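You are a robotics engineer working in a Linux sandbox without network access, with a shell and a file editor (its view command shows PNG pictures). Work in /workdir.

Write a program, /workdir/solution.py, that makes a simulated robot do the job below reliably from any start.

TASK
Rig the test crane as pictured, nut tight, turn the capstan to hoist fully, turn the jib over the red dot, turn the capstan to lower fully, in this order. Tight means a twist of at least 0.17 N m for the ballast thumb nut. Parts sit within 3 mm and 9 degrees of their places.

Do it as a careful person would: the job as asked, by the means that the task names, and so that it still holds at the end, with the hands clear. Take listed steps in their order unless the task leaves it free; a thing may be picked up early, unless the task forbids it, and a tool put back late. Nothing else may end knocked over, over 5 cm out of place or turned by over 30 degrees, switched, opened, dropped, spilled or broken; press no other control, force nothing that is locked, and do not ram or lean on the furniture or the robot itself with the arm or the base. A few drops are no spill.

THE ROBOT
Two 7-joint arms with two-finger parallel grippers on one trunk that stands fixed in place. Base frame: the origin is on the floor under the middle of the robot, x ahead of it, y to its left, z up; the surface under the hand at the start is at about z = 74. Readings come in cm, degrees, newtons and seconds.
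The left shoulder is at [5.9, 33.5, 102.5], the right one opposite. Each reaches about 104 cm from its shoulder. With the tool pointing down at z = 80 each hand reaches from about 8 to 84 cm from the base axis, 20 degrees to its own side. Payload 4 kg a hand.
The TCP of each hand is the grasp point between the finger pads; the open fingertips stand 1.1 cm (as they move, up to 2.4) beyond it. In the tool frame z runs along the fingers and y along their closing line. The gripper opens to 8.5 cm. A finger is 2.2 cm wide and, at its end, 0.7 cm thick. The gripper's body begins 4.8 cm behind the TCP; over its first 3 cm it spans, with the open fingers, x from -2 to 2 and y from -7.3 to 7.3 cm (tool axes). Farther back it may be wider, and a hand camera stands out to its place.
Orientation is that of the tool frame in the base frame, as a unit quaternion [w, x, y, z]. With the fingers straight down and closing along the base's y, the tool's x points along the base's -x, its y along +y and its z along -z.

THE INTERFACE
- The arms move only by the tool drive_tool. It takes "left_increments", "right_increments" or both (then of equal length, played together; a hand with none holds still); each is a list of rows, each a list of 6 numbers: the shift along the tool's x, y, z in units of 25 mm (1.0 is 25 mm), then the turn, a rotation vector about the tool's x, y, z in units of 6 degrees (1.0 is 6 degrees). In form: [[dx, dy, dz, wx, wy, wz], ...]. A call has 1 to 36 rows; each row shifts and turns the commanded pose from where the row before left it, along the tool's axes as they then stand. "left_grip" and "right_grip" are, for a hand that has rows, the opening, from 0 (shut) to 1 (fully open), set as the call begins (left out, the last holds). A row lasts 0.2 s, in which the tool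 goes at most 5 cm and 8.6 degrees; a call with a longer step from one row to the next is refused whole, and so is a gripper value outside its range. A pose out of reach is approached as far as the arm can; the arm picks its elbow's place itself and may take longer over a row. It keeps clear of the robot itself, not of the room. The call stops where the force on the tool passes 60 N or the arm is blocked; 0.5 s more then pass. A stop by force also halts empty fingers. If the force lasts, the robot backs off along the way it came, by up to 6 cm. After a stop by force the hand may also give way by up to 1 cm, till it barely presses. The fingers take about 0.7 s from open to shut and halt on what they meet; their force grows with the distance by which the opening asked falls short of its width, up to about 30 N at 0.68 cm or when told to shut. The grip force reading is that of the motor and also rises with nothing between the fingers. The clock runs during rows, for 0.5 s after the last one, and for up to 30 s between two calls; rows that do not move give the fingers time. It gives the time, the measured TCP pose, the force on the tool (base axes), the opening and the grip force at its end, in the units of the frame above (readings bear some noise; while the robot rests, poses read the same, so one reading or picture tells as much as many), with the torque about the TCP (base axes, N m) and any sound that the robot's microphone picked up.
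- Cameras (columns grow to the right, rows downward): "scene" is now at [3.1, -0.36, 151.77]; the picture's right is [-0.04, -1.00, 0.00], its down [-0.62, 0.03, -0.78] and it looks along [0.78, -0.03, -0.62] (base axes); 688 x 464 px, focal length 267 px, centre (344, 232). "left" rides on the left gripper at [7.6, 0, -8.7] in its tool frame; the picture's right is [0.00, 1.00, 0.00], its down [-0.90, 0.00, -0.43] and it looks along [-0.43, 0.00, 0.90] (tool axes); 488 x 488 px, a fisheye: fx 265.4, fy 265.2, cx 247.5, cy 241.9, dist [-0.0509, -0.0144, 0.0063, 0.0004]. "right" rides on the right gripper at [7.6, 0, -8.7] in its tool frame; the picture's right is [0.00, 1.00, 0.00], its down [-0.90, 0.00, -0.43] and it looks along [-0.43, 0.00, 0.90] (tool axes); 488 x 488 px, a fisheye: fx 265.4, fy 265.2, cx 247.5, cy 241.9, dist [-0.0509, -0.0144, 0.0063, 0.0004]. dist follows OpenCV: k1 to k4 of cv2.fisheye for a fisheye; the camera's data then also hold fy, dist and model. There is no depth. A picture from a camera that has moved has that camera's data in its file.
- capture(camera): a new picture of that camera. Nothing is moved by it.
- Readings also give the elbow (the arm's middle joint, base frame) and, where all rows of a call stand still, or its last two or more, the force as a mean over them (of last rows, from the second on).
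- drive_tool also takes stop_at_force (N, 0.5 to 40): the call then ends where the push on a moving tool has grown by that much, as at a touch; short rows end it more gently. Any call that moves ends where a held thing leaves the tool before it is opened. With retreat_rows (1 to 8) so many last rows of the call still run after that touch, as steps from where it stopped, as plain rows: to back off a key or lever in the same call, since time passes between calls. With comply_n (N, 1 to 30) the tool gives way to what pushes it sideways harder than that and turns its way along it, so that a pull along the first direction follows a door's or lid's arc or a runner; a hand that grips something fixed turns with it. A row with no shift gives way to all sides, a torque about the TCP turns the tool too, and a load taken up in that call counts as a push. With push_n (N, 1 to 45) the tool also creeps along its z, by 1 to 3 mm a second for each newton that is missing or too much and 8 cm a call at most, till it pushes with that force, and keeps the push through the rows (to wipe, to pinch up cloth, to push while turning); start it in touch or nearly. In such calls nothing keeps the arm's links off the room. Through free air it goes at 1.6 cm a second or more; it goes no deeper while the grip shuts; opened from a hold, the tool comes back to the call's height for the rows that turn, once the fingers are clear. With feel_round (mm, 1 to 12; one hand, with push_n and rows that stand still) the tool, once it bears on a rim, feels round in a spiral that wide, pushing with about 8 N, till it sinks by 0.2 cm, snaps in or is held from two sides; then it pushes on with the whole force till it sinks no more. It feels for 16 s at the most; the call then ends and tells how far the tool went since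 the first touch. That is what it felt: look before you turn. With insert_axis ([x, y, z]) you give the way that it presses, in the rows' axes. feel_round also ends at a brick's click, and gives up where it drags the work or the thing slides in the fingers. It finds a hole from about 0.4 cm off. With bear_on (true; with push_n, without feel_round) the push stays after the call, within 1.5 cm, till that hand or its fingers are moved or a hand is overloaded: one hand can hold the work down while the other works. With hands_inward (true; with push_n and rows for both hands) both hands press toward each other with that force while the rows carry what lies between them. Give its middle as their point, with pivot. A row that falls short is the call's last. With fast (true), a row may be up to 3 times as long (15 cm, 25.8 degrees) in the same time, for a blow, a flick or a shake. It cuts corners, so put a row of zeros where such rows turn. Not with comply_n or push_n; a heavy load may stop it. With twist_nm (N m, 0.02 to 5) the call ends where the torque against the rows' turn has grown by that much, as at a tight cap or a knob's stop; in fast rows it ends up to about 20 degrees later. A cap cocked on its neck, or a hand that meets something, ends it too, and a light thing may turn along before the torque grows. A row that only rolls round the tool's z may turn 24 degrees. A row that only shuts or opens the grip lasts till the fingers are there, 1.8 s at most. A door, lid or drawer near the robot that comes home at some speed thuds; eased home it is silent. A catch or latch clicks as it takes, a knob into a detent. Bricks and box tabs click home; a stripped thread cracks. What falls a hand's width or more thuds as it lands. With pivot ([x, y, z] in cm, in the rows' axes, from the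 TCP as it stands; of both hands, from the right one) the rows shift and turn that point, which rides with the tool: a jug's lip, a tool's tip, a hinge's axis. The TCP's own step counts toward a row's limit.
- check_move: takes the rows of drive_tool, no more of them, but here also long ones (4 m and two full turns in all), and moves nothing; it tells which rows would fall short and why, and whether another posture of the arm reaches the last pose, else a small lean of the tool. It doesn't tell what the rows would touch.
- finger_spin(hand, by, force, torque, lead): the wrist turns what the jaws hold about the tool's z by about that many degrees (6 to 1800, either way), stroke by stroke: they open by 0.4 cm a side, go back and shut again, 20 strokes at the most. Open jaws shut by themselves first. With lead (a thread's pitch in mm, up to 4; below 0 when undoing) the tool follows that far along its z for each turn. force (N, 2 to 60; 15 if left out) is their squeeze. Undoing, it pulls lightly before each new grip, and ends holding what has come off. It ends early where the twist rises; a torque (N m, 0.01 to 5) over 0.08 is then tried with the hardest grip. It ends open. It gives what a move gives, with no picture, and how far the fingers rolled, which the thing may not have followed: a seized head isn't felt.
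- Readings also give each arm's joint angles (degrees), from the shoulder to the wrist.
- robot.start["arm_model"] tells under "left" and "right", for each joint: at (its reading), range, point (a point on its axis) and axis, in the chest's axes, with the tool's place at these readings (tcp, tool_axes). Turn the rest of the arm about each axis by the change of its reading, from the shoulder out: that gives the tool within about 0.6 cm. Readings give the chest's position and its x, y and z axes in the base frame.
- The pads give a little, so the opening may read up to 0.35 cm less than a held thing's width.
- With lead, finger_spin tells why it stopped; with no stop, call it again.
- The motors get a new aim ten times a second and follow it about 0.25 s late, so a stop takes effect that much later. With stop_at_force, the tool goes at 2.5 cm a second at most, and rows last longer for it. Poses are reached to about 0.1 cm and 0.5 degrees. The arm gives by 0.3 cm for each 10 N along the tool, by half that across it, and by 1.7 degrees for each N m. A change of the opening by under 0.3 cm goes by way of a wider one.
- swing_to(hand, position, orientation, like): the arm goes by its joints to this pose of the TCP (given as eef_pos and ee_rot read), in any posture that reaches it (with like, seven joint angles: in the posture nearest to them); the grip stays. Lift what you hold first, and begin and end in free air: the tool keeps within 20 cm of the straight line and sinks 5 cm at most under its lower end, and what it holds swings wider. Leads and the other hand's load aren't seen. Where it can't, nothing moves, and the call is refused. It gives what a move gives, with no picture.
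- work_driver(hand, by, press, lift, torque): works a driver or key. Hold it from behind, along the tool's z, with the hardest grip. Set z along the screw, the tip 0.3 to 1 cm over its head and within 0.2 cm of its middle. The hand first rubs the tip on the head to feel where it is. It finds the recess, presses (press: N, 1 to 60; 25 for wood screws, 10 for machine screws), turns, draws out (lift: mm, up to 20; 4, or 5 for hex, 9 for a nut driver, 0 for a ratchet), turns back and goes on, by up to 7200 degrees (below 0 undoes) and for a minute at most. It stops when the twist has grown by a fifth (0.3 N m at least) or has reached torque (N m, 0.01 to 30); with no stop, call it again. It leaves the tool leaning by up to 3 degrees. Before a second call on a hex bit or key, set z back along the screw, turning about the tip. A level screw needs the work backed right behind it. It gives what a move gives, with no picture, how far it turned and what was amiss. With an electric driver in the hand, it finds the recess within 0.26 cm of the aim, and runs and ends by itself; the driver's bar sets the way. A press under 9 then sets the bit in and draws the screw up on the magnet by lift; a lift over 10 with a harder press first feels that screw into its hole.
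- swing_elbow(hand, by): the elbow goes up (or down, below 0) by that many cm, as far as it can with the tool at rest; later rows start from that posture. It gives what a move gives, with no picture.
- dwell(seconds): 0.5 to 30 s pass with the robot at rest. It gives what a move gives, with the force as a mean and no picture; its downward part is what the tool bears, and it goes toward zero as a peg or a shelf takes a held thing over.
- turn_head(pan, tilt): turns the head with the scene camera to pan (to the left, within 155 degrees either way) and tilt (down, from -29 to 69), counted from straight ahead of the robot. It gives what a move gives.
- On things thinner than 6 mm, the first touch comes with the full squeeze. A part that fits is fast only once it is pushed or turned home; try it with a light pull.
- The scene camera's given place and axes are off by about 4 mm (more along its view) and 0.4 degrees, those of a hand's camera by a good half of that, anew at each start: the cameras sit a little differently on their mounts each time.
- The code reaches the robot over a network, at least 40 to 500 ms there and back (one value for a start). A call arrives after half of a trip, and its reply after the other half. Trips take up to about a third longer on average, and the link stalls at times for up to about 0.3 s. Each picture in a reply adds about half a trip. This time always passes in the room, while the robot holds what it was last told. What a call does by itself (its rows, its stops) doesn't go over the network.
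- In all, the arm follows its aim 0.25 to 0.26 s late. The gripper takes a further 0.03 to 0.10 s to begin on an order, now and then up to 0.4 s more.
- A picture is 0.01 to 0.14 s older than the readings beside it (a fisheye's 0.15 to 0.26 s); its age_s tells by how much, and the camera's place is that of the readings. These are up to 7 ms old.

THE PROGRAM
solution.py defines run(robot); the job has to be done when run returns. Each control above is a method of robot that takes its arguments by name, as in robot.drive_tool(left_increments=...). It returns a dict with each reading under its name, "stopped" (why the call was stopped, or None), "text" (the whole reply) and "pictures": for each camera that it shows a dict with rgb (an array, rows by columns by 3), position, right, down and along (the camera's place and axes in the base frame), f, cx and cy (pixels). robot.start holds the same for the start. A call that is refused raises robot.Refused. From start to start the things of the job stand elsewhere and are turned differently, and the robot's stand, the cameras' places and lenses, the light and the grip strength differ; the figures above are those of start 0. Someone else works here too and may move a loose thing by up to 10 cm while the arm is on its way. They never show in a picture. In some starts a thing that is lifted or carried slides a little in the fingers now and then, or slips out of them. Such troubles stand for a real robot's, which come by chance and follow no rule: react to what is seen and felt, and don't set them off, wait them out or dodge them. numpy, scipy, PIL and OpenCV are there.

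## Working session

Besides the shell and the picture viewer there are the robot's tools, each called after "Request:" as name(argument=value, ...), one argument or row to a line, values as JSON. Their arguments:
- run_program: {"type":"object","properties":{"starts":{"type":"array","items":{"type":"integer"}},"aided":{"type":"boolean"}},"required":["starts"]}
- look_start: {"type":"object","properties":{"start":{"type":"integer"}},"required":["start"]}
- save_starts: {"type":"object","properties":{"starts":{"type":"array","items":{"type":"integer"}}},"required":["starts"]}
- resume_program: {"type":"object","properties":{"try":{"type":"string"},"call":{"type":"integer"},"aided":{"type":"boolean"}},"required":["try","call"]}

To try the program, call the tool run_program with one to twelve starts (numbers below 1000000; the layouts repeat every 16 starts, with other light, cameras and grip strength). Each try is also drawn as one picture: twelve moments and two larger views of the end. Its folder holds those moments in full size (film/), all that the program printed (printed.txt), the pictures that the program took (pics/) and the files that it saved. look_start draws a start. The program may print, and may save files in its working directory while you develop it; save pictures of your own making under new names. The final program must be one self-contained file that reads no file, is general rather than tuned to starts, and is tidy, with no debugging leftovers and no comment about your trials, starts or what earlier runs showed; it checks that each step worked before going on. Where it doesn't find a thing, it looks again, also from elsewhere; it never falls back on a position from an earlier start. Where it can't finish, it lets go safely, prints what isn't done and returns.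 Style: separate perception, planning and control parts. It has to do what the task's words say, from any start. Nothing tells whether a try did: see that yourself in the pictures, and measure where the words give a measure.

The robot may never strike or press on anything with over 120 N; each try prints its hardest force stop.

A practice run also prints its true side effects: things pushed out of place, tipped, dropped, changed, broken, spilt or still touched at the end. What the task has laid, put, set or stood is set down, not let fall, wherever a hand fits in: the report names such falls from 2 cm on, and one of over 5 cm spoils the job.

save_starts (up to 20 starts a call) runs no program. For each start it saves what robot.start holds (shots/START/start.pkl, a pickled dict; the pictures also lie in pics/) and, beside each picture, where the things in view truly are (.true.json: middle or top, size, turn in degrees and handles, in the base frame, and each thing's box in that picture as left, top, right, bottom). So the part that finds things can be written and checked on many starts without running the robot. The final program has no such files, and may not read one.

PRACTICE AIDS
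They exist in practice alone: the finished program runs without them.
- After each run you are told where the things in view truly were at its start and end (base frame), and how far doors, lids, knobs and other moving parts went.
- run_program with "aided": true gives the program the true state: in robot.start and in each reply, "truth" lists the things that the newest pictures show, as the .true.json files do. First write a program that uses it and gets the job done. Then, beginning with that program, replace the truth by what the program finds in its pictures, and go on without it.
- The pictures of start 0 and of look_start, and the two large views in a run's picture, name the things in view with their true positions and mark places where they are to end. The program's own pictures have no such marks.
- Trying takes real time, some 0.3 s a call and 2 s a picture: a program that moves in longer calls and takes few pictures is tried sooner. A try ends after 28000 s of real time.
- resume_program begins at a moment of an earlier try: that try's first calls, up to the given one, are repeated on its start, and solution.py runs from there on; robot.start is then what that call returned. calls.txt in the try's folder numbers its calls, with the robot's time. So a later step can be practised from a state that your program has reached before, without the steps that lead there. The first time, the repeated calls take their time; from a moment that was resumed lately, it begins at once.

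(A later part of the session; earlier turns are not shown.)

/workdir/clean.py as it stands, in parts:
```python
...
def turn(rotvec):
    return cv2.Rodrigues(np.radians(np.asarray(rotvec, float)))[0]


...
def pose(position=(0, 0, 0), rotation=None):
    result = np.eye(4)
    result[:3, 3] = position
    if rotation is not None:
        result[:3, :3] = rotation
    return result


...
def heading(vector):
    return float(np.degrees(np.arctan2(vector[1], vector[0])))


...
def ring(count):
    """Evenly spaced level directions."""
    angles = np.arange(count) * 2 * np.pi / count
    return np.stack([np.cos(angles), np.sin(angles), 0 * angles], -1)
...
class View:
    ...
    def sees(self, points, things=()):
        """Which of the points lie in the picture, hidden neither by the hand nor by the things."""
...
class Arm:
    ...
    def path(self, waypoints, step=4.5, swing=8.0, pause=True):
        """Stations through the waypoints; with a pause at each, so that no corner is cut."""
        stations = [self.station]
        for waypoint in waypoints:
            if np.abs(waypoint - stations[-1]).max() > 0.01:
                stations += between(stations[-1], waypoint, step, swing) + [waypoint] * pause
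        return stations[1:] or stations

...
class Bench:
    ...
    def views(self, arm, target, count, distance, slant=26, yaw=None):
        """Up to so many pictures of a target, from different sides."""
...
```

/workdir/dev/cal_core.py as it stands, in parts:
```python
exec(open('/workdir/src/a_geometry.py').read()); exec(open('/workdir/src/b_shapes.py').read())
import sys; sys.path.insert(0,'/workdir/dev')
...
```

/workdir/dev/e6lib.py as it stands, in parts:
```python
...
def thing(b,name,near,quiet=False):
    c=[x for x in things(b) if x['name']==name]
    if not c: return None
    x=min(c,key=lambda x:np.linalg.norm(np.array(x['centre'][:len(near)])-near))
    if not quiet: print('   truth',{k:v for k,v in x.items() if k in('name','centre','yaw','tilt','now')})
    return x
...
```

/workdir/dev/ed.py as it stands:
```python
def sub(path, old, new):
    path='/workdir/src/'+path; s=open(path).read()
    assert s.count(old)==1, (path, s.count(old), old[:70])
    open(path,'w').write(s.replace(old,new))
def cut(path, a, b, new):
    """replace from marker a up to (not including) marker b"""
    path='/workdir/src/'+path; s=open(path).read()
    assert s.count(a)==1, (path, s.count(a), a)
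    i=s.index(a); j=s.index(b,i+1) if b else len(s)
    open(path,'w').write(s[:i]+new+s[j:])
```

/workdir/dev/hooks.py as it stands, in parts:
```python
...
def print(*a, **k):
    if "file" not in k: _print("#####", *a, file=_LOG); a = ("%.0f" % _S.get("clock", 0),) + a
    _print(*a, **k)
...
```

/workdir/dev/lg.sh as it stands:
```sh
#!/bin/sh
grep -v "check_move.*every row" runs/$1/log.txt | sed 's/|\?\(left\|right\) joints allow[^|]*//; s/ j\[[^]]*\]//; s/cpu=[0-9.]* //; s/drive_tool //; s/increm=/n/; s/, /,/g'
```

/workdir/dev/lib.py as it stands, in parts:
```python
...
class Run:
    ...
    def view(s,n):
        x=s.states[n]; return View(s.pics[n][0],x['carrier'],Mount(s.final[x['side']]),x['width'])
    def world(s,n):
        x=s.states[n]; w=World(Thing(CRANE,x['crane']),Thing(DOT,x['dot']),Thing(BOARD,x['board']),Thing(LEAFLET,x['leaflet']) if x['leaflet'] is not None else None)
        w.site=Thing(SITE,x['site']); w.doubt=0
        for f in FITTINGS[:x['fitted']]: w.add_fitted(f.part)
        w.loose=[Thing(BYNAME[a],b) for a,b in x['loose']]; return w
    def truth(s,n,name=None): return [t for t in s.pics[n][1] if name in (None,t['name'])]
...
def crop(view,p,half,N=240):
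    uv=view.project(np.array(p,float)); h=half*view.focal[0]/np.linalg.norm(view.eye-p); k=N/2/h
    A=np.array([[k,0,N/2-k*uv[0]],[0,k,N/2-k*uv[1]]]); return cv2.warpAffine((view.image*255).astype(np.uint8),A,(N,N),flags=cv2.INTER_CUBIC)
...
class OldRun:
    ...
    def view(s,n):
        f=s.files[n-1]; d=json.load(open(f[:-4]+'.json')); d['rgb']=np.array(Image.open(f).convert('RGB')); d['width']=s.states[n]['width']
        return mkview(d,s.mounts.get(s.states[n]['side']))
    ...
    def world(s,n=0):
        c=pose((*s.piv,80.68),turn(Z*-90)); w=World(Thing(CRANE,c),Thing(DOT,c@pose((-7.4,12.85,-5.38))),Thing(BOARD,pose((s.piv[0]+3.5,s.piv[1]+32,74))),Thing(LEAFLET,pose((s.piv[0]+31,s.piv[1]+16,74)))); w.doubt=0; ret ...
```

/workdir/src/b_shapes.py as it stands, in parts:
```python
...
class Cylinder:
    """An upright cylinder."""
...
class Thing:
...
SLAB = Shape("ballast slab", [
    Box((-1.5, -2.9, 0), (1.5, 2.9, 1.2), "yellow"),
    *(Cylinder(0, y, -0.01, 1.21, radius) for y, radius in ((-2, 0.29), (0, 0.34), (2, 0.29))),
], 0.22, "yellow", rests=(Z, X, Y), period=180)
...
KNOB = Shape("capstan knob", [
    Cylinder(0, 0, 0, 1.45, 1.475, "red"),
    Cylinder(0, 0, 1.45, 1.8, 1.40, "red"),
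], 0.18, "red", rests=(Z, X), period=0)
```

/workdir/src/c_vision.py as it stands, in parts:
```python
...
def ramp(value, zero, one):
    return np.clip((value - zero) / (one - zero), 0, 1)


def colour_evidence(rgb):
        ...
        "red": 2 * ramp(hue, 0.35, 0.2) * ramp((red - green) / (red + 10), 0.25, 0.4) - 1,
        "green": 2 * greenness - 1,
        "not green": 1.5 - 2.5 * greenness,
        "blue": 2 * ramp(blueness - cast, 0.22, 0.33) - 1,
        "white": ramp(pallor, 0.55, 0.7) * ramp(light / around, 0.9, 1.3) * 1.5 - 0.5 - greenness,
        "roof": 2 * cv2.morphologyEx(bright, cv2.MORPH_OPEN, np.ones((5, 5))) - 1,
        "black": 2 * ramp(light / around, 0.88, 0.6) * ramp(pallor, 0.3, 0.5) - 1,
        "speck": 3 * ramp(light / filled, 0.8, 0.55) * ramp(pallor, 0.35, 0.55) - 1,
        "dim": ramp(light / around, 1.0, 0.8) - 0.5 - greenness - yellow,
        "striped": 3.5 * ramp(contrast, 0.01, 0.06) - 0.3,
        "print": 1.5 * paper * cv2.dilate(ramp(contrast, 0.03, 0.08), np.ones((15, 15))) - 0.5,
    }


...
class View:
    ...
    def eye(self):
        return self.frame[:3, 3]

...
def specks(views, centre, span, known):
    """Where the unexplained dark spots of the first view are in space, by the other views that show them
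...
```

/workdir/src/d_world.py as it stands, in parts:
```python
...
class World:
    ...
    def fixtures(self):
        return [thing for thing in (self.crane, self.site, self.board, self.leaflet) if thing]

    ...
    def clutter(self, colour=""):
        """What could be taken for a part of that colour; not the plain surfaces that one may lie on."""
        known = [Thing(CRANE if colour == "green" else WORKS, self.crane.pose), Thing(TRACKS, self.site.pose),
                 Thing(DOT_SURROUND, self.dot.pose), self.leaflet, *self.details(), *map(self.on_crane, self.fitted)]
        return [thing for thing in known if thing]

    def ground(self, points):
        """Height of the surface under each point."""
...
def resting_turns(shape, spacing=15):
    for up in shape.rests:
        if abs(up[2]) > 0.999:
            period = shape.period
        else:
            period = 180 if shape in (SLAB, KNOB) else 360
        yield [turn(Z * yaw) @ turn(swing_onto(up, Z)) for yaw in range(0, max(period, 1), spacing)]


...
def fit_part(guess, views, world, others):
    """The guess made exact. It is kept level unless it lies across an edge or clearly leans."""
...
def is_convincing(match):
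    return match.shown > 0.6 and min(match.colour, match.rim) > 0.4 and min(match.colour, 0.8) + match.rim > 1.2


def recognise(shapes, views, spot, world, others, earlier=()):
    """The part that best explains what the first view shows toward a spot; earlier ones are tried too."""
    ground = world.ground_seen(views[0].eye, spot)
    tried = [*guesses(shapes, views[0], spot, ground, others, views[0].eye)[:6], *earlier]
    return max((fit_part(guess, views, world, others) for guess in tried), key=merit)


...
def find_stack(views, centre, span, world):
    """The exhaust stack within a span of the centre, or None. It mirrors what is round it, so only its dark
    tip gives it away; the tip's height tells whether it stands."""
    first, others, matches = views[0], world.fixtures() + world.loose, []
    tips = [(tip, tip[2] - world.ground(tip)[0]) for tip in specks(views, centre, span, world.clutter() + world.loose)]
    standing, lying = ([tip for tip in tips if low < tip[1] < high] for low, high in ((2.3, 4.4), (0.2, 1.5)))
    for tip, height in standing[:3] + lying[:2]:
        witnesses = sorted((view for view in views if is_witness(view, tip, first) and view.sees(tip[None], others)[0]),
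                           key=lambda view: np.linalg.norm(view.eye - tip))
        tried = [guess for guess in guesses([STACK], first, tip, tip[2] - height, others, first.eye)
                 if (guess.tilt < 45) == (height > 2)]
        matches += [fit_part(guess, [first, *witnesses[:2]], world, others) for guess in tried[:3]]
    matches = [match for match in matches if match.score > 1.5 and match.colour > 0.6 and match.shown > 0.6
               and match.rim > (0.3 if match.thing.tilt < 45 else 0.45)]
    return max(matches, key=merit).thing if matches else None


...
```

```bash
cd /workdir; sh dev/lg.sh 016_start6 > /tmp/l.txt; n=$(grep -n "Now fitting the capstan knob" /tmp/l.txt | cut -d: -f1); sed -n "$n,+75p" /tmp/l.txt | cut -c1-200
```

```text
##### Now fitting the capstan knob.
469 t=586.5 use>park>go>travel r n18 -> [34.02,-42.09,104.07,0.11,0.11,-0.11] F[0.5,-0.2,0.3] M[0.04,0.01,-0.01] w1.06 
470 t=588.3 use>park>reset_posture>swing swing_to r positi=[34.0,-42.0,104.0] -> [34.0,-42.05,104.0,0.0,0.11,-0.0] F[-1.2,-0.4,-1.0] M[0.0,-0.03,0.02] w1.06 
472 t=591.8 fetch>inspect>views>travel l n13 grip=0.12 -> [71.43,10.9,82.73,-5.99,-13.59,6.71] F[0.6,-0.4,0.2] M[0.02,0.0,0.02] w1.04 
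473 t=592.7 fetch>inspect>views>travel l n2 -> [71.11,10.9,82.55,-5.99,-13.59,6.71] F[-0.4,1.4,-0.2] M[0.03,-0.04,0.02] w1.04 
474 t=592.7 inspect>views>_look>look capture l  PIC 87
476 t=595.5 fetch>inspect>views>travel l n9 grip=0.12 -> [67.51,1.91,82.33,-5.9,-14.13,-53.08] F[-0.2,-0.9,-0.2] M[-0.01,-0.02,0.04] w1.04 
477 t=596.4 fetch>inspect>views>travel l n2 -> [67.38,1.92,82.54,-6.0,-14.09,-52.97] F[-0.1,-0.6,0.1] M[0.02,-0.01,0.01] w1.04 
478 t=596.4 inspect>views>_look>look capture l  PIC 88
   * recognise capstan knob [75.98,3.51,74.91] yaw -2.0 tilt 0.1 ERR [0.08,0.01,0.01] tyaw -177.0 ttilt 0 score 21.3 col 0.94 rim 0.78 shown 1.00
480 t=603.1 fetch>relay>pick>travel l n19 grip=0.61 -> [73.96,3.59,82.1,-0.2,-19.58,-181.86] F[-0.2,0.1,0.2] M[0.03,-0.01,-0.01] w5.13 
481 t=604.1 fetch>relay>pick>travel l n2 -> [74.02,3.58,80.59,-0.83,-20.04,-182.1] F[0.2,0.5,-0.3] M[-0.01,0.0,0.01] w5.13 
482 t=604.1 relay>pick>_look>look capture l  PIC 89
   * judge capstan knob [75.73,3.53,74.89] yaw -2.0 tilt 0.1 ERR [-0.17,0.03,-0.01] tyaw -177.0 ttilt 0 score 9.2 col 0.99 rim 0.61 shown 1.00
483 t=605.4 fetch>relay>pick>settle l n2 -> [74.29,3.61,79.59,-0.71,-20.16,-182.1] F[-0.3,0.2,0.4] M[-0.03,-0.01,-0.03] w5.13 
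484 t=607.5 fetch>relay>pick>feel l n8 stop_a=4.0 -> [75.4,3.36,76.64,-0.82,-19.57,-182.09] F[0.3,0.7,-0.9] M[0.0,0.0,0.01] w5.13 
485 t=608.7 relay>pick>grip>set_fingers l n1 grip=0.0 -> [75.4,3.37,76.66,-0.82,-19.57,-182.09] F[0.9,0.1,-0.2] M[0.01,-0.03,-0.01] w2.99 
487 t=612.5 fetch>relay>go>travel l n13 -> [38.76,-10.94,84.87,0.0,-0.0,-121.02] F[0.5,-0.8,1.4] M[0.04,-0.02,-0.03] w0.02 |stopped in row 13 (left hand): the held thing left the tool; the commanded p
##### Setback: the capstan knob slipped out of the left hand.
488 t=613.7 fit>empty_hand>withdraw l n3 -> [38.79,-10.91,87.84,-0.1,-0.06,-121.02] F[1.2,0.3,0.6] M[-0.02,-0.02,0.02] w0.02 
490 t=617.9 use>park>go>travel l n17 -> [33.64,41.98,104.11,0.0,-0.23,0.23] F[-0.2,0.1,0.7] M[-0.03,-0.02,0.01] w0.02 
491 t=618.9 use>park>go>travel l n2 -> [34.1,41.99,104.02,0.0,0.34,-0.34] F[0.4,0.5,-0.9] M[-0.01,0.02,0.03] w0.02 
492 t=621.0 use>park>reset_posture>swing swing_to l positi=[34.0,42.0,104.0] -> [33.99,41.99,103.99,0.0,-0.0,0.0] F[-0.1,-0.7,0.2] M[-0.04,0.02,-0.01] w0.02 
494 t=623.2 find>search>views>travel r n7 grip=0.12 -> [39.81,-20.42,91.37,0.11,0.12,4.59] F[-0.4,-0.5,-0.4] M[-0.03,0.03,0.03] w1.06 
495 t=623.2 search>views>_look>look capture r  PIC 90
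   * recognise capstan knob [43.04,-8.34,74.92] yaw -0.7 tilt 0.0 ERR [-0.16,0.06,0.02] tyaw -74.0 ttilt 180 score 10.3 col 0.91 rim 0.76 shown 1.00
   * scan_colours capstan knob [43.04,-8.34,74.92] yaw -0.7 tilt 0.0 ERR [-0.16,0.06,0.02] tyaw -74.0 ttilt 180
497 t=625.2 fetch>inspect>views>travel r n4 grip=0.12 -> [41.64,-15.21,84.25,0.0,-0.11,4.59] F[0.1,-0.1,0.3] M[-0.01,-0.01,-0.04] w1.06 
498 t=625.2 inspect>views>_look>look capture r  PIC 91
500 t=627.1 fetch>inspect>views>travel r n4 grip=0.12 -> [40.61,-1.48,84.28,-0.12,0.11,4.36] F[0.0,0.6,0.8] M[-0.02,-0.03,0.0] w1.06 
501 t=628.1 fetch>inspect>views>travel r n2 -> [40.52,-1.87,84.26,-0.12,0.11,4.36] F[-0.4,-0.7,-0.5] M[0.03,0.0,0.01] w1.06 
502 t=628.1 inspect>views>_look>look capture r  PIC 92
   * recognise capstan knob [43.09,-8.44,75.06] yaw -1.1 tilt 0.0 ERR [-0.11,-0.04,0.16] tyaw -74.0 ttilt 180 score 18.3 col 0.91 rim 0.70 shown 1.00
504 t=631.4 fetch>take>pick>travel r n10 grip=0.61 -> [42.98,-8.46,82.35,0.3,-0.18,-61.34] F[-0.2,0.3,-0.5] M[0.0,0.0,0.01] w5.26 
505 t=632.4 fetch>take>pick>travel r n2 -> [43.18,-8.44,80.88,-0.22,-0.14,-61.18] F[0.0,-0.4,-0.4] M[-0.02,0.06,-0.01] w5.26 
506 t=632.4 take>pick>_look>look capture r  PIC 93
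   * judge capstan knob [43.08,-8.4,75.06] yaw -1.1 tilt 0.1 ERR [-0.12,0.0,0.16] tyaw -74.0 ttilt 180 score 8.3 col 0.93 rim 0.62 shown 1.00
507 t=633.6 fetch>take>pick>settle r n2 -> [43.09,-8.42,79.82,0.26,-0.02,-61.18] F[0.0,-0.6,0.0] M[0.02,0.0,-0.03] w5.26 
508 t=635.8 fetch>take>pick>feel r n8 stop_a=4.0 -> [43.08,-8.52,76.73,-0.35,0.08,-61.18] F[0.3,0.3,0.3] M[-0.04,-0.05,-0.01] w5.26 
509 t=637.0 take>pick>grip>set_fingers r n1 grip=0.0 -> [43.1,-8.51,76.7,-0.35,0.08,-61.18] F[0.2,-1.0,-0.6] M[-0.01,0.0,0.01] w2.92 
511 t=640.2 fit>_line_up>go>travel r n12 -> [38.19,2.3,83.39,24.82,-43.68,-60.89] F[-0.5,0.4,-0.5] M[0.01,0.0,-0.01] w2.92 
512 t=641.4 fit>_line_up>release>set_fingers r n1 grip=0.58 -> [38.2,2.28,83.37,24.82,-43.73,-60.95] F[-0.3,0.2,0.1] M[-0.01,0.0,-0.01] w4.91 
##### Setback: TEST DROP of capstan knob at [38.0,2.0,83.0,25.0,-44.0,-61.0].
513 t=643.2 empty_hand>withdraw r n3 -> [36.22,1.15,85.37,24.64,-43.48,-61.0] F[-0.9,-0.9,-0.1] M[-0.01,0.02,0.04] w4.91 
515 t=646.2 fit>gap_on_peg>views>travel r n9 grip=0.12 -> [50.24,-19.09,94.87,0.21,-0.3,-74.15] F[0.1,-0.5,-0.4] M[-0.02,0.04,0.05] w1.04 
516 t=647.2 fit>gap_on_peg>views>travel r n2 -> [50.37,-18.95,94.44,-0.43,0.19,-74.56] F[-0.5,-0.2,0.3] M[0.01,0.01,-0.01] w1.04 
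517 t=647.2 gap_on_peg>views>_look>look capture r  PIC 94
519 t=649.0 fit>gap_on_peg>views>travel r n4 grip=0.12 -> [63.28,-15.51,94.72,0.25,-0.05,-74.15] F[-0.1,0.4,-0.5] M[-0.02,0.01,0.01] w1.04 
520 t=650.0 fit>gap_on_peg>views>travel r n2 -> [63.34,-15.28,94.42,0.25,-0.05,-74.15] F[-0.6,0.9,0.4] M[0.01,-0.01,0.03] w1.04 
521 t=650.0 gap_on_peg>views>_look>look capture r  PIC 95
   * refind crane [57.47,-22.44,80.68] yaw -87.4 tilt 0.0 ERR [-0.03,0.06,-0.02] tyaw 2.5 ttilt None score 735.4 col 0.99 rim 0.76 shown 0.78
   * fit_on_peg capstan knob [57.41,-19.06,84.96] yaw -87.4 tilt 0.7 ERR [20.11,-21.06,10.06] tyaw -78.0 ttilt 180 score -17.7 col 0.00 rim 0.13 shown 1.00
   * gap_on_peg None
523 t=653.7 use>park>go>travel r n11 -> [34.03,-41.84,104.28,-0.34,-0.11,-0.34] F[-0.8,0.8,0.7] M[0.0,0.02,-0.03] w1.04 
524 t=654.7 use>park>go>travel r n2 -> [34.04,-41.96,103.81,0.11,0.46,0.23] F[0.1,0.8,-0.8] M[-0.01,-0.01,-0.01] w1.04 
525 t=656.5 use>park>reset_posture>swing swing_to r positi=[34.0,-42.0,104.0] -> [34.03,-42.04,103.95,0.11,-0.11,0.23] F[-0.1,0.1,0.2] M[0.01,0.02,0.0] w1.04 
527 t=659.1 find>search>views>travel l n9 grip=0.12 -> [35.82,11.34,91.36,0.11,0.02,15.98] F[-0.3,-0.4,-0.1] M[0.01,-0.03,0.0] w0.98 
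528 t=659.1 search>views>_look>look capture l  PIC 96
   * recognise capstan knob [37.32,1.91,74.95] yaw 1.5 tilt 0.0 ERR [0.02,-0.09,0.05] tyaw -78.0 ttilt 180 score 11.8 col 0.96 rim 0.85 shown 1.00
   * scan_colours capstan knob [37.32,1.91,74.95] yaw 1.5 tilt 0.0 ERR [0.02,-0.09,0.05] tyaw -78.0 ttilt 180
530 t=662.1 use>park>go>travel l n9 -> [34.07,42.24,103.96,0.0,0.11,-0.23] F[-1.2,0.1,0.6] M[-0.02,0.0,0.03] w0.98 
531 t=663.0 use>park>go>travel l n2 -> [34.08,42.08,103.96,0.0,0.23,-0.23] F[-0.2,0.3,0.0] M[0.02,-0.01,0.02] w0.98 
532 t=665.0 use>park>reset_posture>swing swing_to l positi=[34.0,42.0,104.0] -> [33.99,42.07,103.97,0.0,0.23,-0.23] F[0.3,-0.4,0.5] M[0.01,0.01,0.01] w0.98 
534 t=668.0 fetch>inspect>views>travel r n11 grip=0.12 -> [34.14,-4.27,84.02,-0.13,-0.1,-11.36] F[0.6,0.2,0.2] M[0.01,-0.01,0.01] w1.04 
535 t=668.9 fetch>inspect>views>travel r n2 -> [34.06,-4.38,84.31,-0.01,-0.11,-11.36] F[-0.1,0.0,-0.2] M[0.03,0.02,-0.01] w1.04 
536 t=668.9 inspect>views>_look>look capture r  PIC 97
538 t=670.9 fetch>inspect>views>travel r n5 grip=0.12 -> [36.72,8.85,84.37,-0.07,0.47,-11.36] F[0.5,0.6,0.1] M[-0.03,-0.01,0.03] w1.04 
539 t=670.9 inspect>views>_look>look capture r  PIC 98
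   * recognise capstan knob [37.28,2.0,75.06] yaw 1.6 tilt 0.0 ERR [-0.02,-0.0,0.16] tyaw -78.0 ttilt 180 score 21.6 col 0.98 rim 0.79 shown 1.00
541 t=677.6 fetch>take>pick>travel r n26 grip=0.61 -> [37.3,2.03,82.2,0.12,-0.11,-178.28] F[0.0,-0.2,0.4] M[0.0,-0.01,0.03] w5.21 
542 t=678.6 fetch>take>pick>travel r n2 -> [37.21,1.99,80.86,0.0,-0.11,181.72] F[-0.9,-0.9,0.0] M[-0.01,0.03,-0.02] w5.21 
543 t=678.6 take>pick>_look>look capture r  PIC 99
   * judge capstan knob [37.36,2.0,75.06] yaw 1.6 tilt 0.0 ERR [0.06,0.0,0.16] tyaw -78.0 ttilt 180 score 10.2 col 0.98 rim 0.74 shown 1.00
544 t=679.9 fetch>take>pick>settle r n2 -> [37.26,1.95,79.82,0.0,-0.11,181.72] F[-0.1,0.2,0.1] M[0.01,0.0,-0.03] w5.21 
545 t=682.1 fetch>take>pick>feel r n8 stop_a=4.0 -> [37.3,2.2,76.95,0.0,-0.11,181.72] F[0.9,0.1,-0.3] M[0.02,0.04,0.03] w5.21 
546 t=683.2 take>pick>grip>set_fingers r n1 grip=0.0 -> [37.3,2.12,76.98,0.11,0.34,181.26] F[-0.1,0.1,1.1] M[-0.03,-0.01,0.03] w2.98 
```

```bash
cd /workdir; sh dev/lg.sh 016_start0 > /tmp/l0.txt; n=$(grep -n "TEST DROP of exhaust" /tmp/l0.txt | cut -d: -f1); sed -n "$n,+50p" /tmp/l0.txt | cut -c1-200; grep -n "find_stack ex" /tmp/l0.txt | cut -c1-200; sh dev/lg.sh 016_start2 > /tmp/l2.txt; grep -B22 -A3 "slipped" /tmp/l2.txt | cut -c1-200
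```

```text
##### Setback: TEST DROP of exhaust stack at [56.0,-17.0,88.0,-0.0,-0.0,93.0].
226 t=324.1 empty_hand>withdraw r n3 -> [56.03,-17.46,91.09,-0.08,-0.08,92.92] F[-0.7,-0.2,-0.1] M[-0.03,-0.02,0.01] w3.26 
228 t=325.9 fit>gap_on_peg>views>travel r n4 grip=0.12 -> [59.28,-20.64,93.54,-0.09,-0.07,71.77] F[0.2,-0.6,0.6] M[-0.02,0.0,-0.01] w0.94 
229 t=325.9 gap_on_peg>views>_look>look capture r  PIC 43
231 t=328.7 fit>gap_on_peg>views>travel r n7 grip=0.12 -> [69.43,-26.9,98.08,-0.06,0.47,41.94] F[-0.1,-0.4,0.4] M[-0.03,-0.02,-0.01] w0.94 
232 t=329.8 fit>gap_on_peg>views>travel r n2 -> [69.48,-26.98,93.58,-0.11,-0.04,41.94] F[-0.3,0.1,-0.5] M[-0.01,0.0,0.0] w0.94 
233 t=329.8 gap_on_peg>views>_look>look capture r  PIC 44
   * refind crane [62.51,-17.58,80.67] yaw -89.0 tilt 0.0 ERR [0.01,-0.08,-0.03] tyaw 1.2 ttilt None score 763.3 col 0.99 rim 0.80 shown 0.79
   * fit_on_peg exhaust stack [66.3,-20.89,85.23] yaw -89.0 tilt 2.7 ERR [12.8,-3.49,9.13] tyaw 90.0 ttilt 90 score -9.2 col 0.30 rim -0.01 shown 1.00
   * gap_on_peg None
235 t=333.2 find>search>views>travel r n9 grip=0.12 -> [49.16,-10.98,97.11,0.28,-0.63,47.8] F[-0.4,0.4,-0.9] M[0.01,0.04,0.02] w0.94 
236 t=334.3 find>search>views>travel r n2 -> [49.16,-10.91,92.97,0.16,0.2,47.65] F[-0.4,0.3,0.4] M[0.01,0.02,0.0] w0.94 
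237 t=334.3 search>views>_look>look capture r  PIC 45
   * scan_colours 
   * find_stack None
239 t=336.2 find>search>views>travel r n2 grip=0.12 -> [47.43,-8.43,92.84,-0.2,0.16,51.59] F[-0.7,-0.3,0.5] M[0.0,-0.01,-0.02] w0.94 
240 t=336.2 search>views>_look>look capture r  PIC 46
   * scan_colours 
   * find_stack None
242 t=338.3 find>search>views>travel r n4 grip=0.12 -> [49.07,-20.8,92.72,0.22,0.07,36.11] F[-0.6,-1.0,0.3] M[-0.03,0.01,-0.01] w0.94 
243 t=338.3 search>views>_look>look capture r  PIC 47
   * scan_colours 
   * find_stack None
245 t=341.9 find>search>views>travel r n10 grip=0.12 -> [71.54,-23.54,100.31,0.02,-0.11,16.8] F[0.0,-0.4,0.3] M[0.04,0.01,-0.01] w0.94 
246 t=343.2 find>search>views>travel r n3 -> [71.43,-23.49,92.52,0.0,-0.0,16.8] F[0.4,-0.9,0.0] M[0.03,0.01,0.0] w0.94 
247 t=343.2 search>views>_look>look capture r  PIC 48
   * scan_colours 
   * find_stack None
249 t=345.2 find>search>views>travel r n3 grip=0.12 -> [67.85,-18.99,92.89,-0.34,-0.01,4.93] F[-0.5,-0.2,-0.6] M[0.02,0.0,-0.01] w0.94 
250 t=346.3 find>search>views>travel r n2 -> [68.04,-19.09,92.72,0.11,0.0,4.36] F[0.7,-0.3,-0.3] M[-0.02,-0.01,-0.04] w0.94 
251 t=346.3 search>views>_look>look capture r  PIC 49
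   * scan_colours 
   * find_stack None
253 t=350.5 find>search>views>travel r n10 grip=0.12 -> [40.68,-23.91,95.96,-0.0,-0.23,-1.15] F[0.5,-0.3,0.5] M[-0.01,0.02,-0.01] w0.94 
254 t=351.6 find>search>views>travel r n2 -> [40.52,-23.81,91.53,-0.11,0.34,-1.15] F[0.6,-0.3,0.4] M[0.0,0.03,0.01] w0.94 
255 t=351.6 search>views>_look>look capture r  PIC 50
   * scan_colours 
   * find_stack None
257 t=354.4 find>search>views>travel r n6 grip=0.12 -> [55.37,-10.08,92.66,0.13,-0.34,4.36] F[1.0,-0.8,0.6] M[0.02,0.0,0.0] w0.94 
258 t=355.5 find>search>views>travel r n2 -> [55.46,-9.92,92.82,0.11,0.12,4.36] F[-0.4,-0.2,-0.1] M[0.01,-0.01,0.0] w0.94 
259 t=355.5 search>views>_look>look capture r  PIC 51
   * scan_colours 
   * find_stack None
261 t=358.3 find>search>views>travel r n6 grip=0.12 -> [63.74,-8.7,92.81,-0.01,0.36,-32.52] F[0.1,-0.2,-0.8] M[0.03,-0.03,-0.02] w0.94 
262 t=358.3 search>views>_look>look capture r  PIC 52
   * scan_colours 
   * find_stack None
264 t=361.3 find>search>views>travel r n7 grip=0.12 -> [44.22,-19.94,91.37,-0.18,-0.32,-21.56] F[-0.2,-0.3,0.4] M[0.02,0.01,0.0] w0.94 
265 t=361.3 search>views>_look>look capture r  PIC 53
   * scan_colours 
   * find_stack None
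79:   * find_stack exhaust stack [67.6,17.06,76.52] yaw 3.6 tilt 0.1 ERR [-0.0,0.06,0.02] tyaw -147.0 ttilt 0
204:   * find_stack exhaust stack [67.69,16.98,76.52] yaw -0.9 tilt 0.1 ERR [0.09,-0.02,0.02] tyaw -147.0 ttilt 0
224:   * find_stack exhaust stack [43.58,-5.57,75.92] yaw 3.1 tilt 0.1 ERR [0.08,-0.07,0.02] tyaw 64.0 ttilt 0
584:   * find_stack exhaust stack [49.7,52.47,76.08] yaw -1.0 tilt 23.1 ERR [-3.8,69.87,-0.02] tyaw 90.0 ttilt 90
652:   * find_stack exhaust stack [77.5,-0.23,74.53] yaw -0.3 tilt 90.7 ERR [24.0,17.17,-1.57] tyaw 90.0 ttilt 90
132 t=214.7 find>search>views>travel l n9 grip=0.12 -> [44.41,13.33,91.22,0.36,0.2,-8.26] F[0.5,0.3,-0.7] M[-0.01,0.01,-0.01] w1.03 
133 t=215.9 find>search>views>travel l n2 -> [44.09,13.37,91.56,-0.25,-0.33,-8.15] F[-0.4,-1.2,0.8] M[0.03,0.0,0.0] w1.03 
134 t=215.9 search>views>_look>look capture l  PIC 30
   * recognise engine hood [44.89,2.72,75.61] yaw 59.4 tilt 0.0 ERR [-0.01,-0.08,0.01] tyaw 59.0 ttilt 0 score 24.5 col 0.93 rim 0.82 shown 1.00
   * scan_colours engine hood [44.89,2.72,75.61] yaw 59.4 tilt 0.0 ERR [-0.01,-0.08,0.01] tyaw 59.0 ttilt 0
136 t=221.3 use>park>go>travel l n9 -> [33.99,42.13,104.23,0.11,-0.0,-0.46] F[-0.2,-0.4,-0.2] M[-0.02,0.01,0.02] w1.03 
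137 t=222.5 use>park>go>travel l n2 -> [34.0,41.98,103.96,0.23,0.11,0.11] F[-1.0,0.7,0.1] M[0.0,-0.03,-0.02] w1.03 
138 t=224.5 use>park>reset_posture>swing swing_to l positi=[34.0,42.0,104.0] -> [34.0,41.98,103.97,0.23,0.11,0.11] F[0.8,0.5,0.9] M[0.0,-0.01,0.01] w1.03 
140 t=228.2 fetch>inspect>views>travel r n11 grip=0.12 -> [44.57,-4.36,84.86,-0.1,-0.13,12.63] F[0.1,0.7,-1.0] M[0.0,-0.01,-0.01] w1.03 
141 t=228.2 inspect>views>_look>look capture r  PIC 31
143 t=231.0 fetch>inspect>views>travel r n5 grip=0.12 -> [41.55,8.93,84.89,0.13,-0.1,12.97] F[-0.2,-0.4,0.6] M[0.01,0.01,0.0] w1.03 
144 t=231.0 inspect>views>_look>look capture r  PIC 32
   * recognise engine hood [44.82,2.77,75.54] yaw 59.5 tilt 0.0 ERR [-0.08,-0.03,-0.06] tyaw 59.0 ttilt 0 score 60.7 col 0.92 rim 0.87 shown 1.00
146 t=238.5 fetch>take>pick>travel r n19 grip=0.85 -> [44.82,2.78,82.34,0.14,0.08,149.73] F[0.0,0.0,-0.6] M[-0.01,-0.02,-0.01] w7.16 
147 t=239.7 fetch>take>pick>travel r n2 -> [44.77,2.71,80.8,0.14,0.08,149.62] F[0.2,0.1,0.2] M[0.01,0.01,0.01] w7.16 
148 t=239.7 take>pick>_look>look capture r  PIC 33
   * judge engine hood [44.85,2.77,75.51] yaw 59.7 tilt 0.0 ERR [-0.05,-0.03,-0.09] tyaw 59.0 ttilt 0 score 31.9 col 0.93 rim 0.87 shown 1.00
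149 t=241.5 fetch>take>pick>settle r n2 -> [44.81,2.88,79.74,-0.33,0.09,149.62] F[-0.2,0.0,0.2] M[0.0,0.0,-0.04] w7.16 
150 t=242.4 fetch>take>pick>settle r n1 -> [44.9,2.77,79.79,0.11,-0.03,149.15] F[0.6,-0.1,0.1] M[-0.04,0.06,0.03] w7.16 
151 t=244.8 fetch>take>pick>feel r n8 stop_a=4.0 -> [44.76,2.71,76.7,0.0,-0.0,149.73] F[0.7,0.0,-0.6] M[0.02,0.01,-0.01] w7.16 
152 t=246.6 take>pick>grip>set_fingers r n1 grip=0.0 -> [44.77,2.72,76.73,0.0,-0.0,149.73] F[0.3,-0.1,0.4] M[0.02,-0.03,-0.03] w4.98 
154 t=250.3 _line_up>line_up>views>travel r n21 -> [53.47,-2.53,87.71,-0.07,0.25,85.22] F[0.5,0.8,-0.5] M[0.01,0.04,0.04] w0.00 |stopped in row 13 (right hand): the held thing left the tool; the comma
##### Setback: the engine hood slipped out of the right hand.
155 t=251.7 empty_hand>withdraw r n3 -> [53.43,-2.52,90.7,0.01,0.16,85.22] F[-0.3,-0.8,-0.5] M[-0.03,0.01,0.0] w0.00 
157 t=254.1 fit>gap_on_peg>views>travel r n6 grip=0.12 -> [59.96,-11.35,91.35,-0.15,0.06,47.54] F[0.3,-0.3,-1.1] M[-0.05,0.0,-0.04] w1.00 
158 t=254.1 gap_on_peg>views>_look>look capture r  PIC 34
```

```bash
cd /workdir; cat > dev/tmp.py <<'E'
from lib import *
ims=[]
r=Run('016_start6')
for n in (87,88,90,91,92,93,97,98):
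    t=r.truth(n,'capstan knob')[0]; ims.append(crop(r.view(n),t['centre'],2.8,240))
r=Run('016_start0')
k=0
for n in range(43,75):
    t=r.truth(n,'exhaust stack')
    if t and k<12:
        v=r.view(n)
        if v.sees(np.array([t[0]['centre']]))[0]: ims.append(crop(v,t[0]['centre'],4.5,240)); k+=1; print(n,end=' ')
while len(ims)%4: ims.append(ims[0]*0)
Image.fromarray(np.concatenate([np.concatenate(ims[i:i+4],1) for i in range(0,len(ims),4)])).save('pics/a.png')
E
OMP_NUM_THREADS=1 python3 dev/tmp.py
```

```text
43 44 45 46 47 50 51 52 53 54 59 63 
```

View /workdir/pics/a.png

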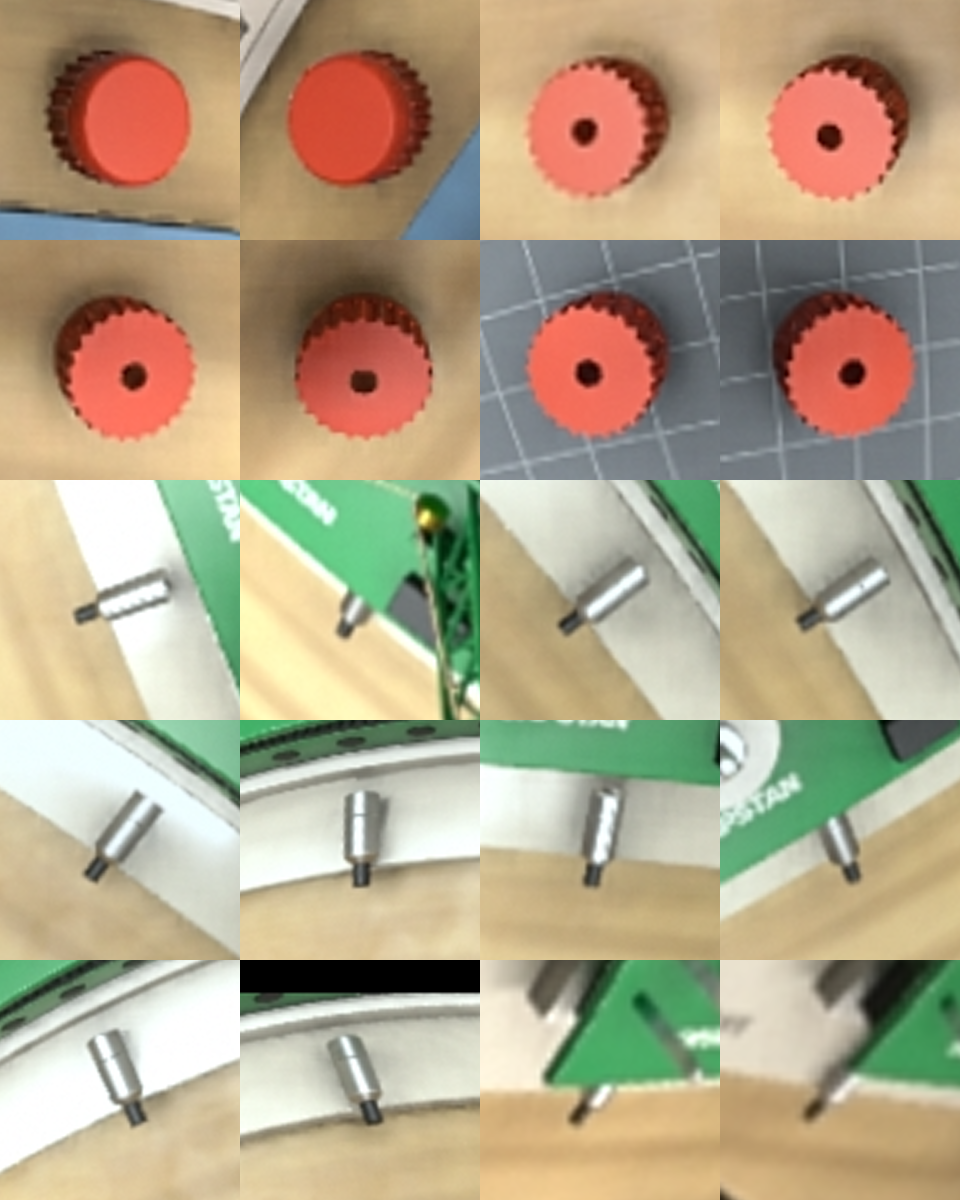

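```bash
cd /workdir; grep -h "#####.*Setback" runs/014_*/log.txt runs/013_*/log.txt | sed 's/##### //' | sort | uniq -c | sort -rn; for d in runs/013_* runs/014_*; do echo $d $(grep -c "slipped" $d/log.txt) $(grep -c "has been moved\|isn't where" $d/log.txt) $(grep -c "has slid" $d/log.txt); done
cat > /tmp/edit2.py <<'E'
from ed import *
sub('b_shapes.py','''    Cylinder(0, 0, 1.45, 1.8, 1.40, "red"),
], 0.18, "red", rests=(Z, X), period=0)''','''    Cylinder(0, 0, 1.45, 1.8, 1.40, "red"),
    Cylinder(0, 0, -0.01, 0, 0.28, "bore", outlined=False),
], 0.18, "red", rests=(Z, -Z, X), period=0)''')
sub('c_vision.py','''        "dim": ramp''','''        "bore": 24 * ramp(light / filled, 0.8, 0.55) - 12,
        "dim": ramp''')
sub('d_world.py','period = 180 if shape in (SLAB, KNOB) else 360','period = 180 if shape is SLAB else 360')
cut('d_world.py','    tips = [(tip, tip[2] - world.ground','        witnesses = sorted','''    tips = specks(views, centre, span, world.clutter() + world.loose)
    standing = [(tip, height) for tip in tips for height in tip[2] - world.ground(tip) if 2.3 < height < 4.4]
    lying = [(tip, height) for tip in tips for height in tip[2] - np.unique(world.ground(tip + 2.2 * ring(8)))
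             if 0.2 < height < 1.5]
    for tip, height in standing[:3] + lying[:3]:
''')
E
PYTHONPATH=dev python3 /tmp/edit2.py; cat > dev/tmp.py <<'E'
from lib import *
import os
k=int(sys.argv[1])
if k==0:
    r=Run('016_start0'); views=[]
    for n in range(45,64):
        v=r.view(n); w=r.world(n); views=[v,*views[:7]]; t=r.truth(n,'exhaust stack')
        f=v.frame; c=f[:3,3]+f[:3,2]*(f[2,3]-75)/-f[2,2]
        s=find_stack(views,np.array([53.5,-17.4,76]),15,w)
        print(n,bool(t),s and (np.round(s.middle,2),round(s.tilt),round(heading(s.pose[:3,2]))),flush=True)
for d in sorted(glob.glob('runs/01[46]_*'))[k::2]:
    r=Run(os.path.basename(d)); out=[]
    for n,x in r.states.items():
        t=r.truth(n,'capstan knob')
        if t and 'inspect' in x['where'] and n-1 in r.states and 'inspect' in r.states[n-1]['where'] and t[0]['centre'][2]<78:
            V=[r.view(n-1),r.view(n)]; c=np.array(t[0]['centre'])
            if max(np.linalg.norm(v.eye-c) for v in V)>22: continue
            w=r.world(n); w.loose=[p for p in w.loose if p.shape is not KNOB]
            ms=[fit_part(Thing(KNOB,pose(c-R@KNOB.middle,R)),V,w,w.fixtures()+w.loose) for R in (np.eye(3),turn(X*180))]
            m=recognise((KNOB,),V,c,w,w.fixtures()+w.loose)
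            print(d[5:],n,'true',t[0]['tilt'],'up %.1f down %.1f'%(ms[0].score,ms[1].score),'found tilt %.0f'%m.thing.tilt,np.round(m.thing.middle-c,2),is_convincing(m),flush=True)
E
export OMP_NUM_THREADS=1 OPENBLAS_NUM_THREADS=1; python3 dev/tmp.py 0 > /tmp/o0 & python3 dev/tmp.py 1 >/tmp/o1; wait; cat /tmp/o0 /tmp/o1
```

```text
     98 Setback: the cab isn't where it was seen.
     24 Setback: the cab has been moved.
     19 Setback: the ballast slab won't stand upright.
      9 Setback: the exhaust stack isn't where it was seen.
      7 Setback: swing_to was refused (it found no way there; nothing moved).
      6 Setback: the right hand fell short of its aim.
      3 Setback: the hook block doesn't come to the end of its travel.
      3 Setback: the ballast slab has been moved.
      3 Setback: the ballast slab didn't find its peg.
      1 Setback: the thumb nut doesn't get tight.
      1 Setback: the right hand didn't get a proper hold of the ballast slab.
      1 Setback: the engine hood slipped out of the left hand.
      1 Setback: the ballast slab slipped out of the right hand.
      1 Setback: the ballast slab slipped out of the left hand.
      1 Setback: the ballast slab isn't where it was seen.
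      1 Setback: drive_tool was refused (row 1 steps farther than a row can; nothing moved).
runs/013_start1 0 3 0
runs/013_start11 0 8 0
runs/013_start4 0 0 0
runs/013_start7 0 0 0
runs/014_start101 0 1 0
runs/014_start102 1 0 0
runs/014_start103 0 2 0
runs/014_start104 0 4 0
runs/014_start105 0 1 0
runs/014_start106 0 91 0
runs/014_start108 2 0 0
runs/014_start109 0 1 0
runs/014_start110 0 0 0
runs/014_start111 0 1 0
runs/014_start98 0 24 0
runs/014_start99 0 0 0
45 True None
46 True None
47 True (array([ 53.54, -17.35,  76.06]), 90, 180)
48 True None
49 True None
50 True (array([ 53.53, -17.39,  76.01]), 89, -180)
51 True (array([ 53.53, -17.37,  75.89]), 90, -180)
52 True (array([ 53.52, -17.37,  75.9 ]), 90, -180)
53 True (array([ 53.51, -17.37,  75.84]), 88, -180)
54 True (array([ 53.53, -17.39,  75.91]), 90, 180)
55 True None
56 True None
57 True None
58 True None
59 True None
60 True None
61 True None
62 True None
63 True None
014_start101 352 true 0 up 23.5 down 16.3 found tilt 0 [ 0.06 -0.02 -0.01] True
014_start101 355 true 0 up 20.5 down 14.8 found tilt 0 [-0.03  0.03  0.05] True
014_start103 106 true 17 up 22.0 down 15.5 found tilt 11 [ 0.06 -0.02 -0.03] True
014_start103 109 true 0 up 21.3 down 15.4 found tilt 0 [ 0.01 -0.01  0.07] True
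014_start105 118 true 0 up 21.5 down 15.1 found tilt 0 [0.08 0.05 0.12] True
014_start105 121 true 0 up 20.7 down 14.9 found tilt 0 [ 0.06 -0.03  0.04] True
014_start108 64 true 0 up 22.5 down 15.2 found tilt 0 [ 0.07 -0.07 -0.06] True
014_start108 98 true 0 up 22.5 down 15.5 found tilt 0 [ 0.1  -0.03  0.04] True
014_start108 101 true 0 up 21.6 down 15.7 found tilt 0 [ 0.07 -0.04  0.04] True
014_start110 92 true 0 up 23.1 down 15.9 found tilt 0 [0.02 0.03 0.02] True
014_start110 95 true 0 up 21.5 down 15.5 found tilt 0 [-0.03 -0.04 -0.03] True
014_start98 185 true 0 up 22.8 down 16.5 found tilt 0 [0.01 0.03 0.05] True
014_start98 188 true 0 up 20.4 down 15.1 found tilt 0 [-0.01  0.01  0.03] True
016_start6 88 true 0 up 21.3 down 14.7 found tilt 0 [0.06 0.01 0.02] True
016_start6 92 true 180 up 17.7 down 24.6 found tilt 180 [-0.08 -0.03  0.  ] True
016_start6 98 true 180 up 21.5 down 27.2 found tilt 180 [ 0.01 -0.    0.  ] True
014_start102 91 true 0 up 20.5 down 14.5 found tilt 0 [0.09 0.06 0.06] True
014_start102 94 true 0 up 20.5 down 14.9 found tilt 0 [ 0.08  0.02 -0.02] True
014_start104 152 true 20 up 22.4 down 15.9 found tilt 9 [ 0.03 -0.03 -0.16] True
014_start104 155 true 0 up 21.1 down 15.2 found tilt 0 [0.01 0.02 0.06] True
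014_start109 110 true 0 up 22.7 down 16.5 found tilt 2 [0.11 0.   0.12] True
014_start109 113 true 0 up 20.6 down 14.8 found tilt 0 [ 0.05 -0.03 -0.02] True
014_start111 70 true 0 up 21.6 down 15.1 found tilt 2 [ 0.09 -0.01  0.02] True
014_start99 40 true 0 up 13.4 down 9.9 found tilt 0 [-0.02  0.03 -0.02] False
014_start99 87 true 0 up 22.3 down 16.1 found tilt 0 [ 0.09 -0.03  0.13] True
014_start99 90 true 0 up 20.5 down 15.0 found tilt 0 [-0.02 -0.02  0.03] True
016_start2 81 true 0 up 22.5 down 16.3 found tilt 0 [0.04 0.04 0.02] True
016_start2 84 true 0 up 22.0 down 16.4 found tilt 0 [-0.   -0.03  0.02] True
016_start2 90 true 0 up 21.9 down 16.3 found tilt 0 [-0.04 -0.03  0.  ] True
016_start8 83 true 20 up 22.1 down 17.1 found tilt 11 [-0.06  0.01 -0.13] True
016_start8 86 true 0 up 21.8 down 15.8 found tilt 0 [0.01 0.01 0.07] True
016_start8 92 true 0 up 23.1 down 16.8 found tilt 0 [0.02 0.03 0.03] True
```

```bash
cd /workdir; grep -c "fell short of its aim" runs/01[346]_*/log.txt | grep -v ":0"; grep -l "doesn't get tight" runs/01[346]_*/log.txt; grep -l "steps farther" runs/01[346]_*/log.txt; for f in $(grep -l "fell short of its aim" runs/014_*/log.txt); do sed 's/|\?\(left\|right\) joints allow[^|]*//; s/cpu=[0-9.]* //; s/drive_tool //' $f | grep -B3 -m2 "fell short of its aim" | cut -c1-260; done
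```

```text
runs/013_start1/log.txt:2
runs/013_start7/log.txt:5
runs/013_start1/log.txt
runs/013_start4/log.txt
```

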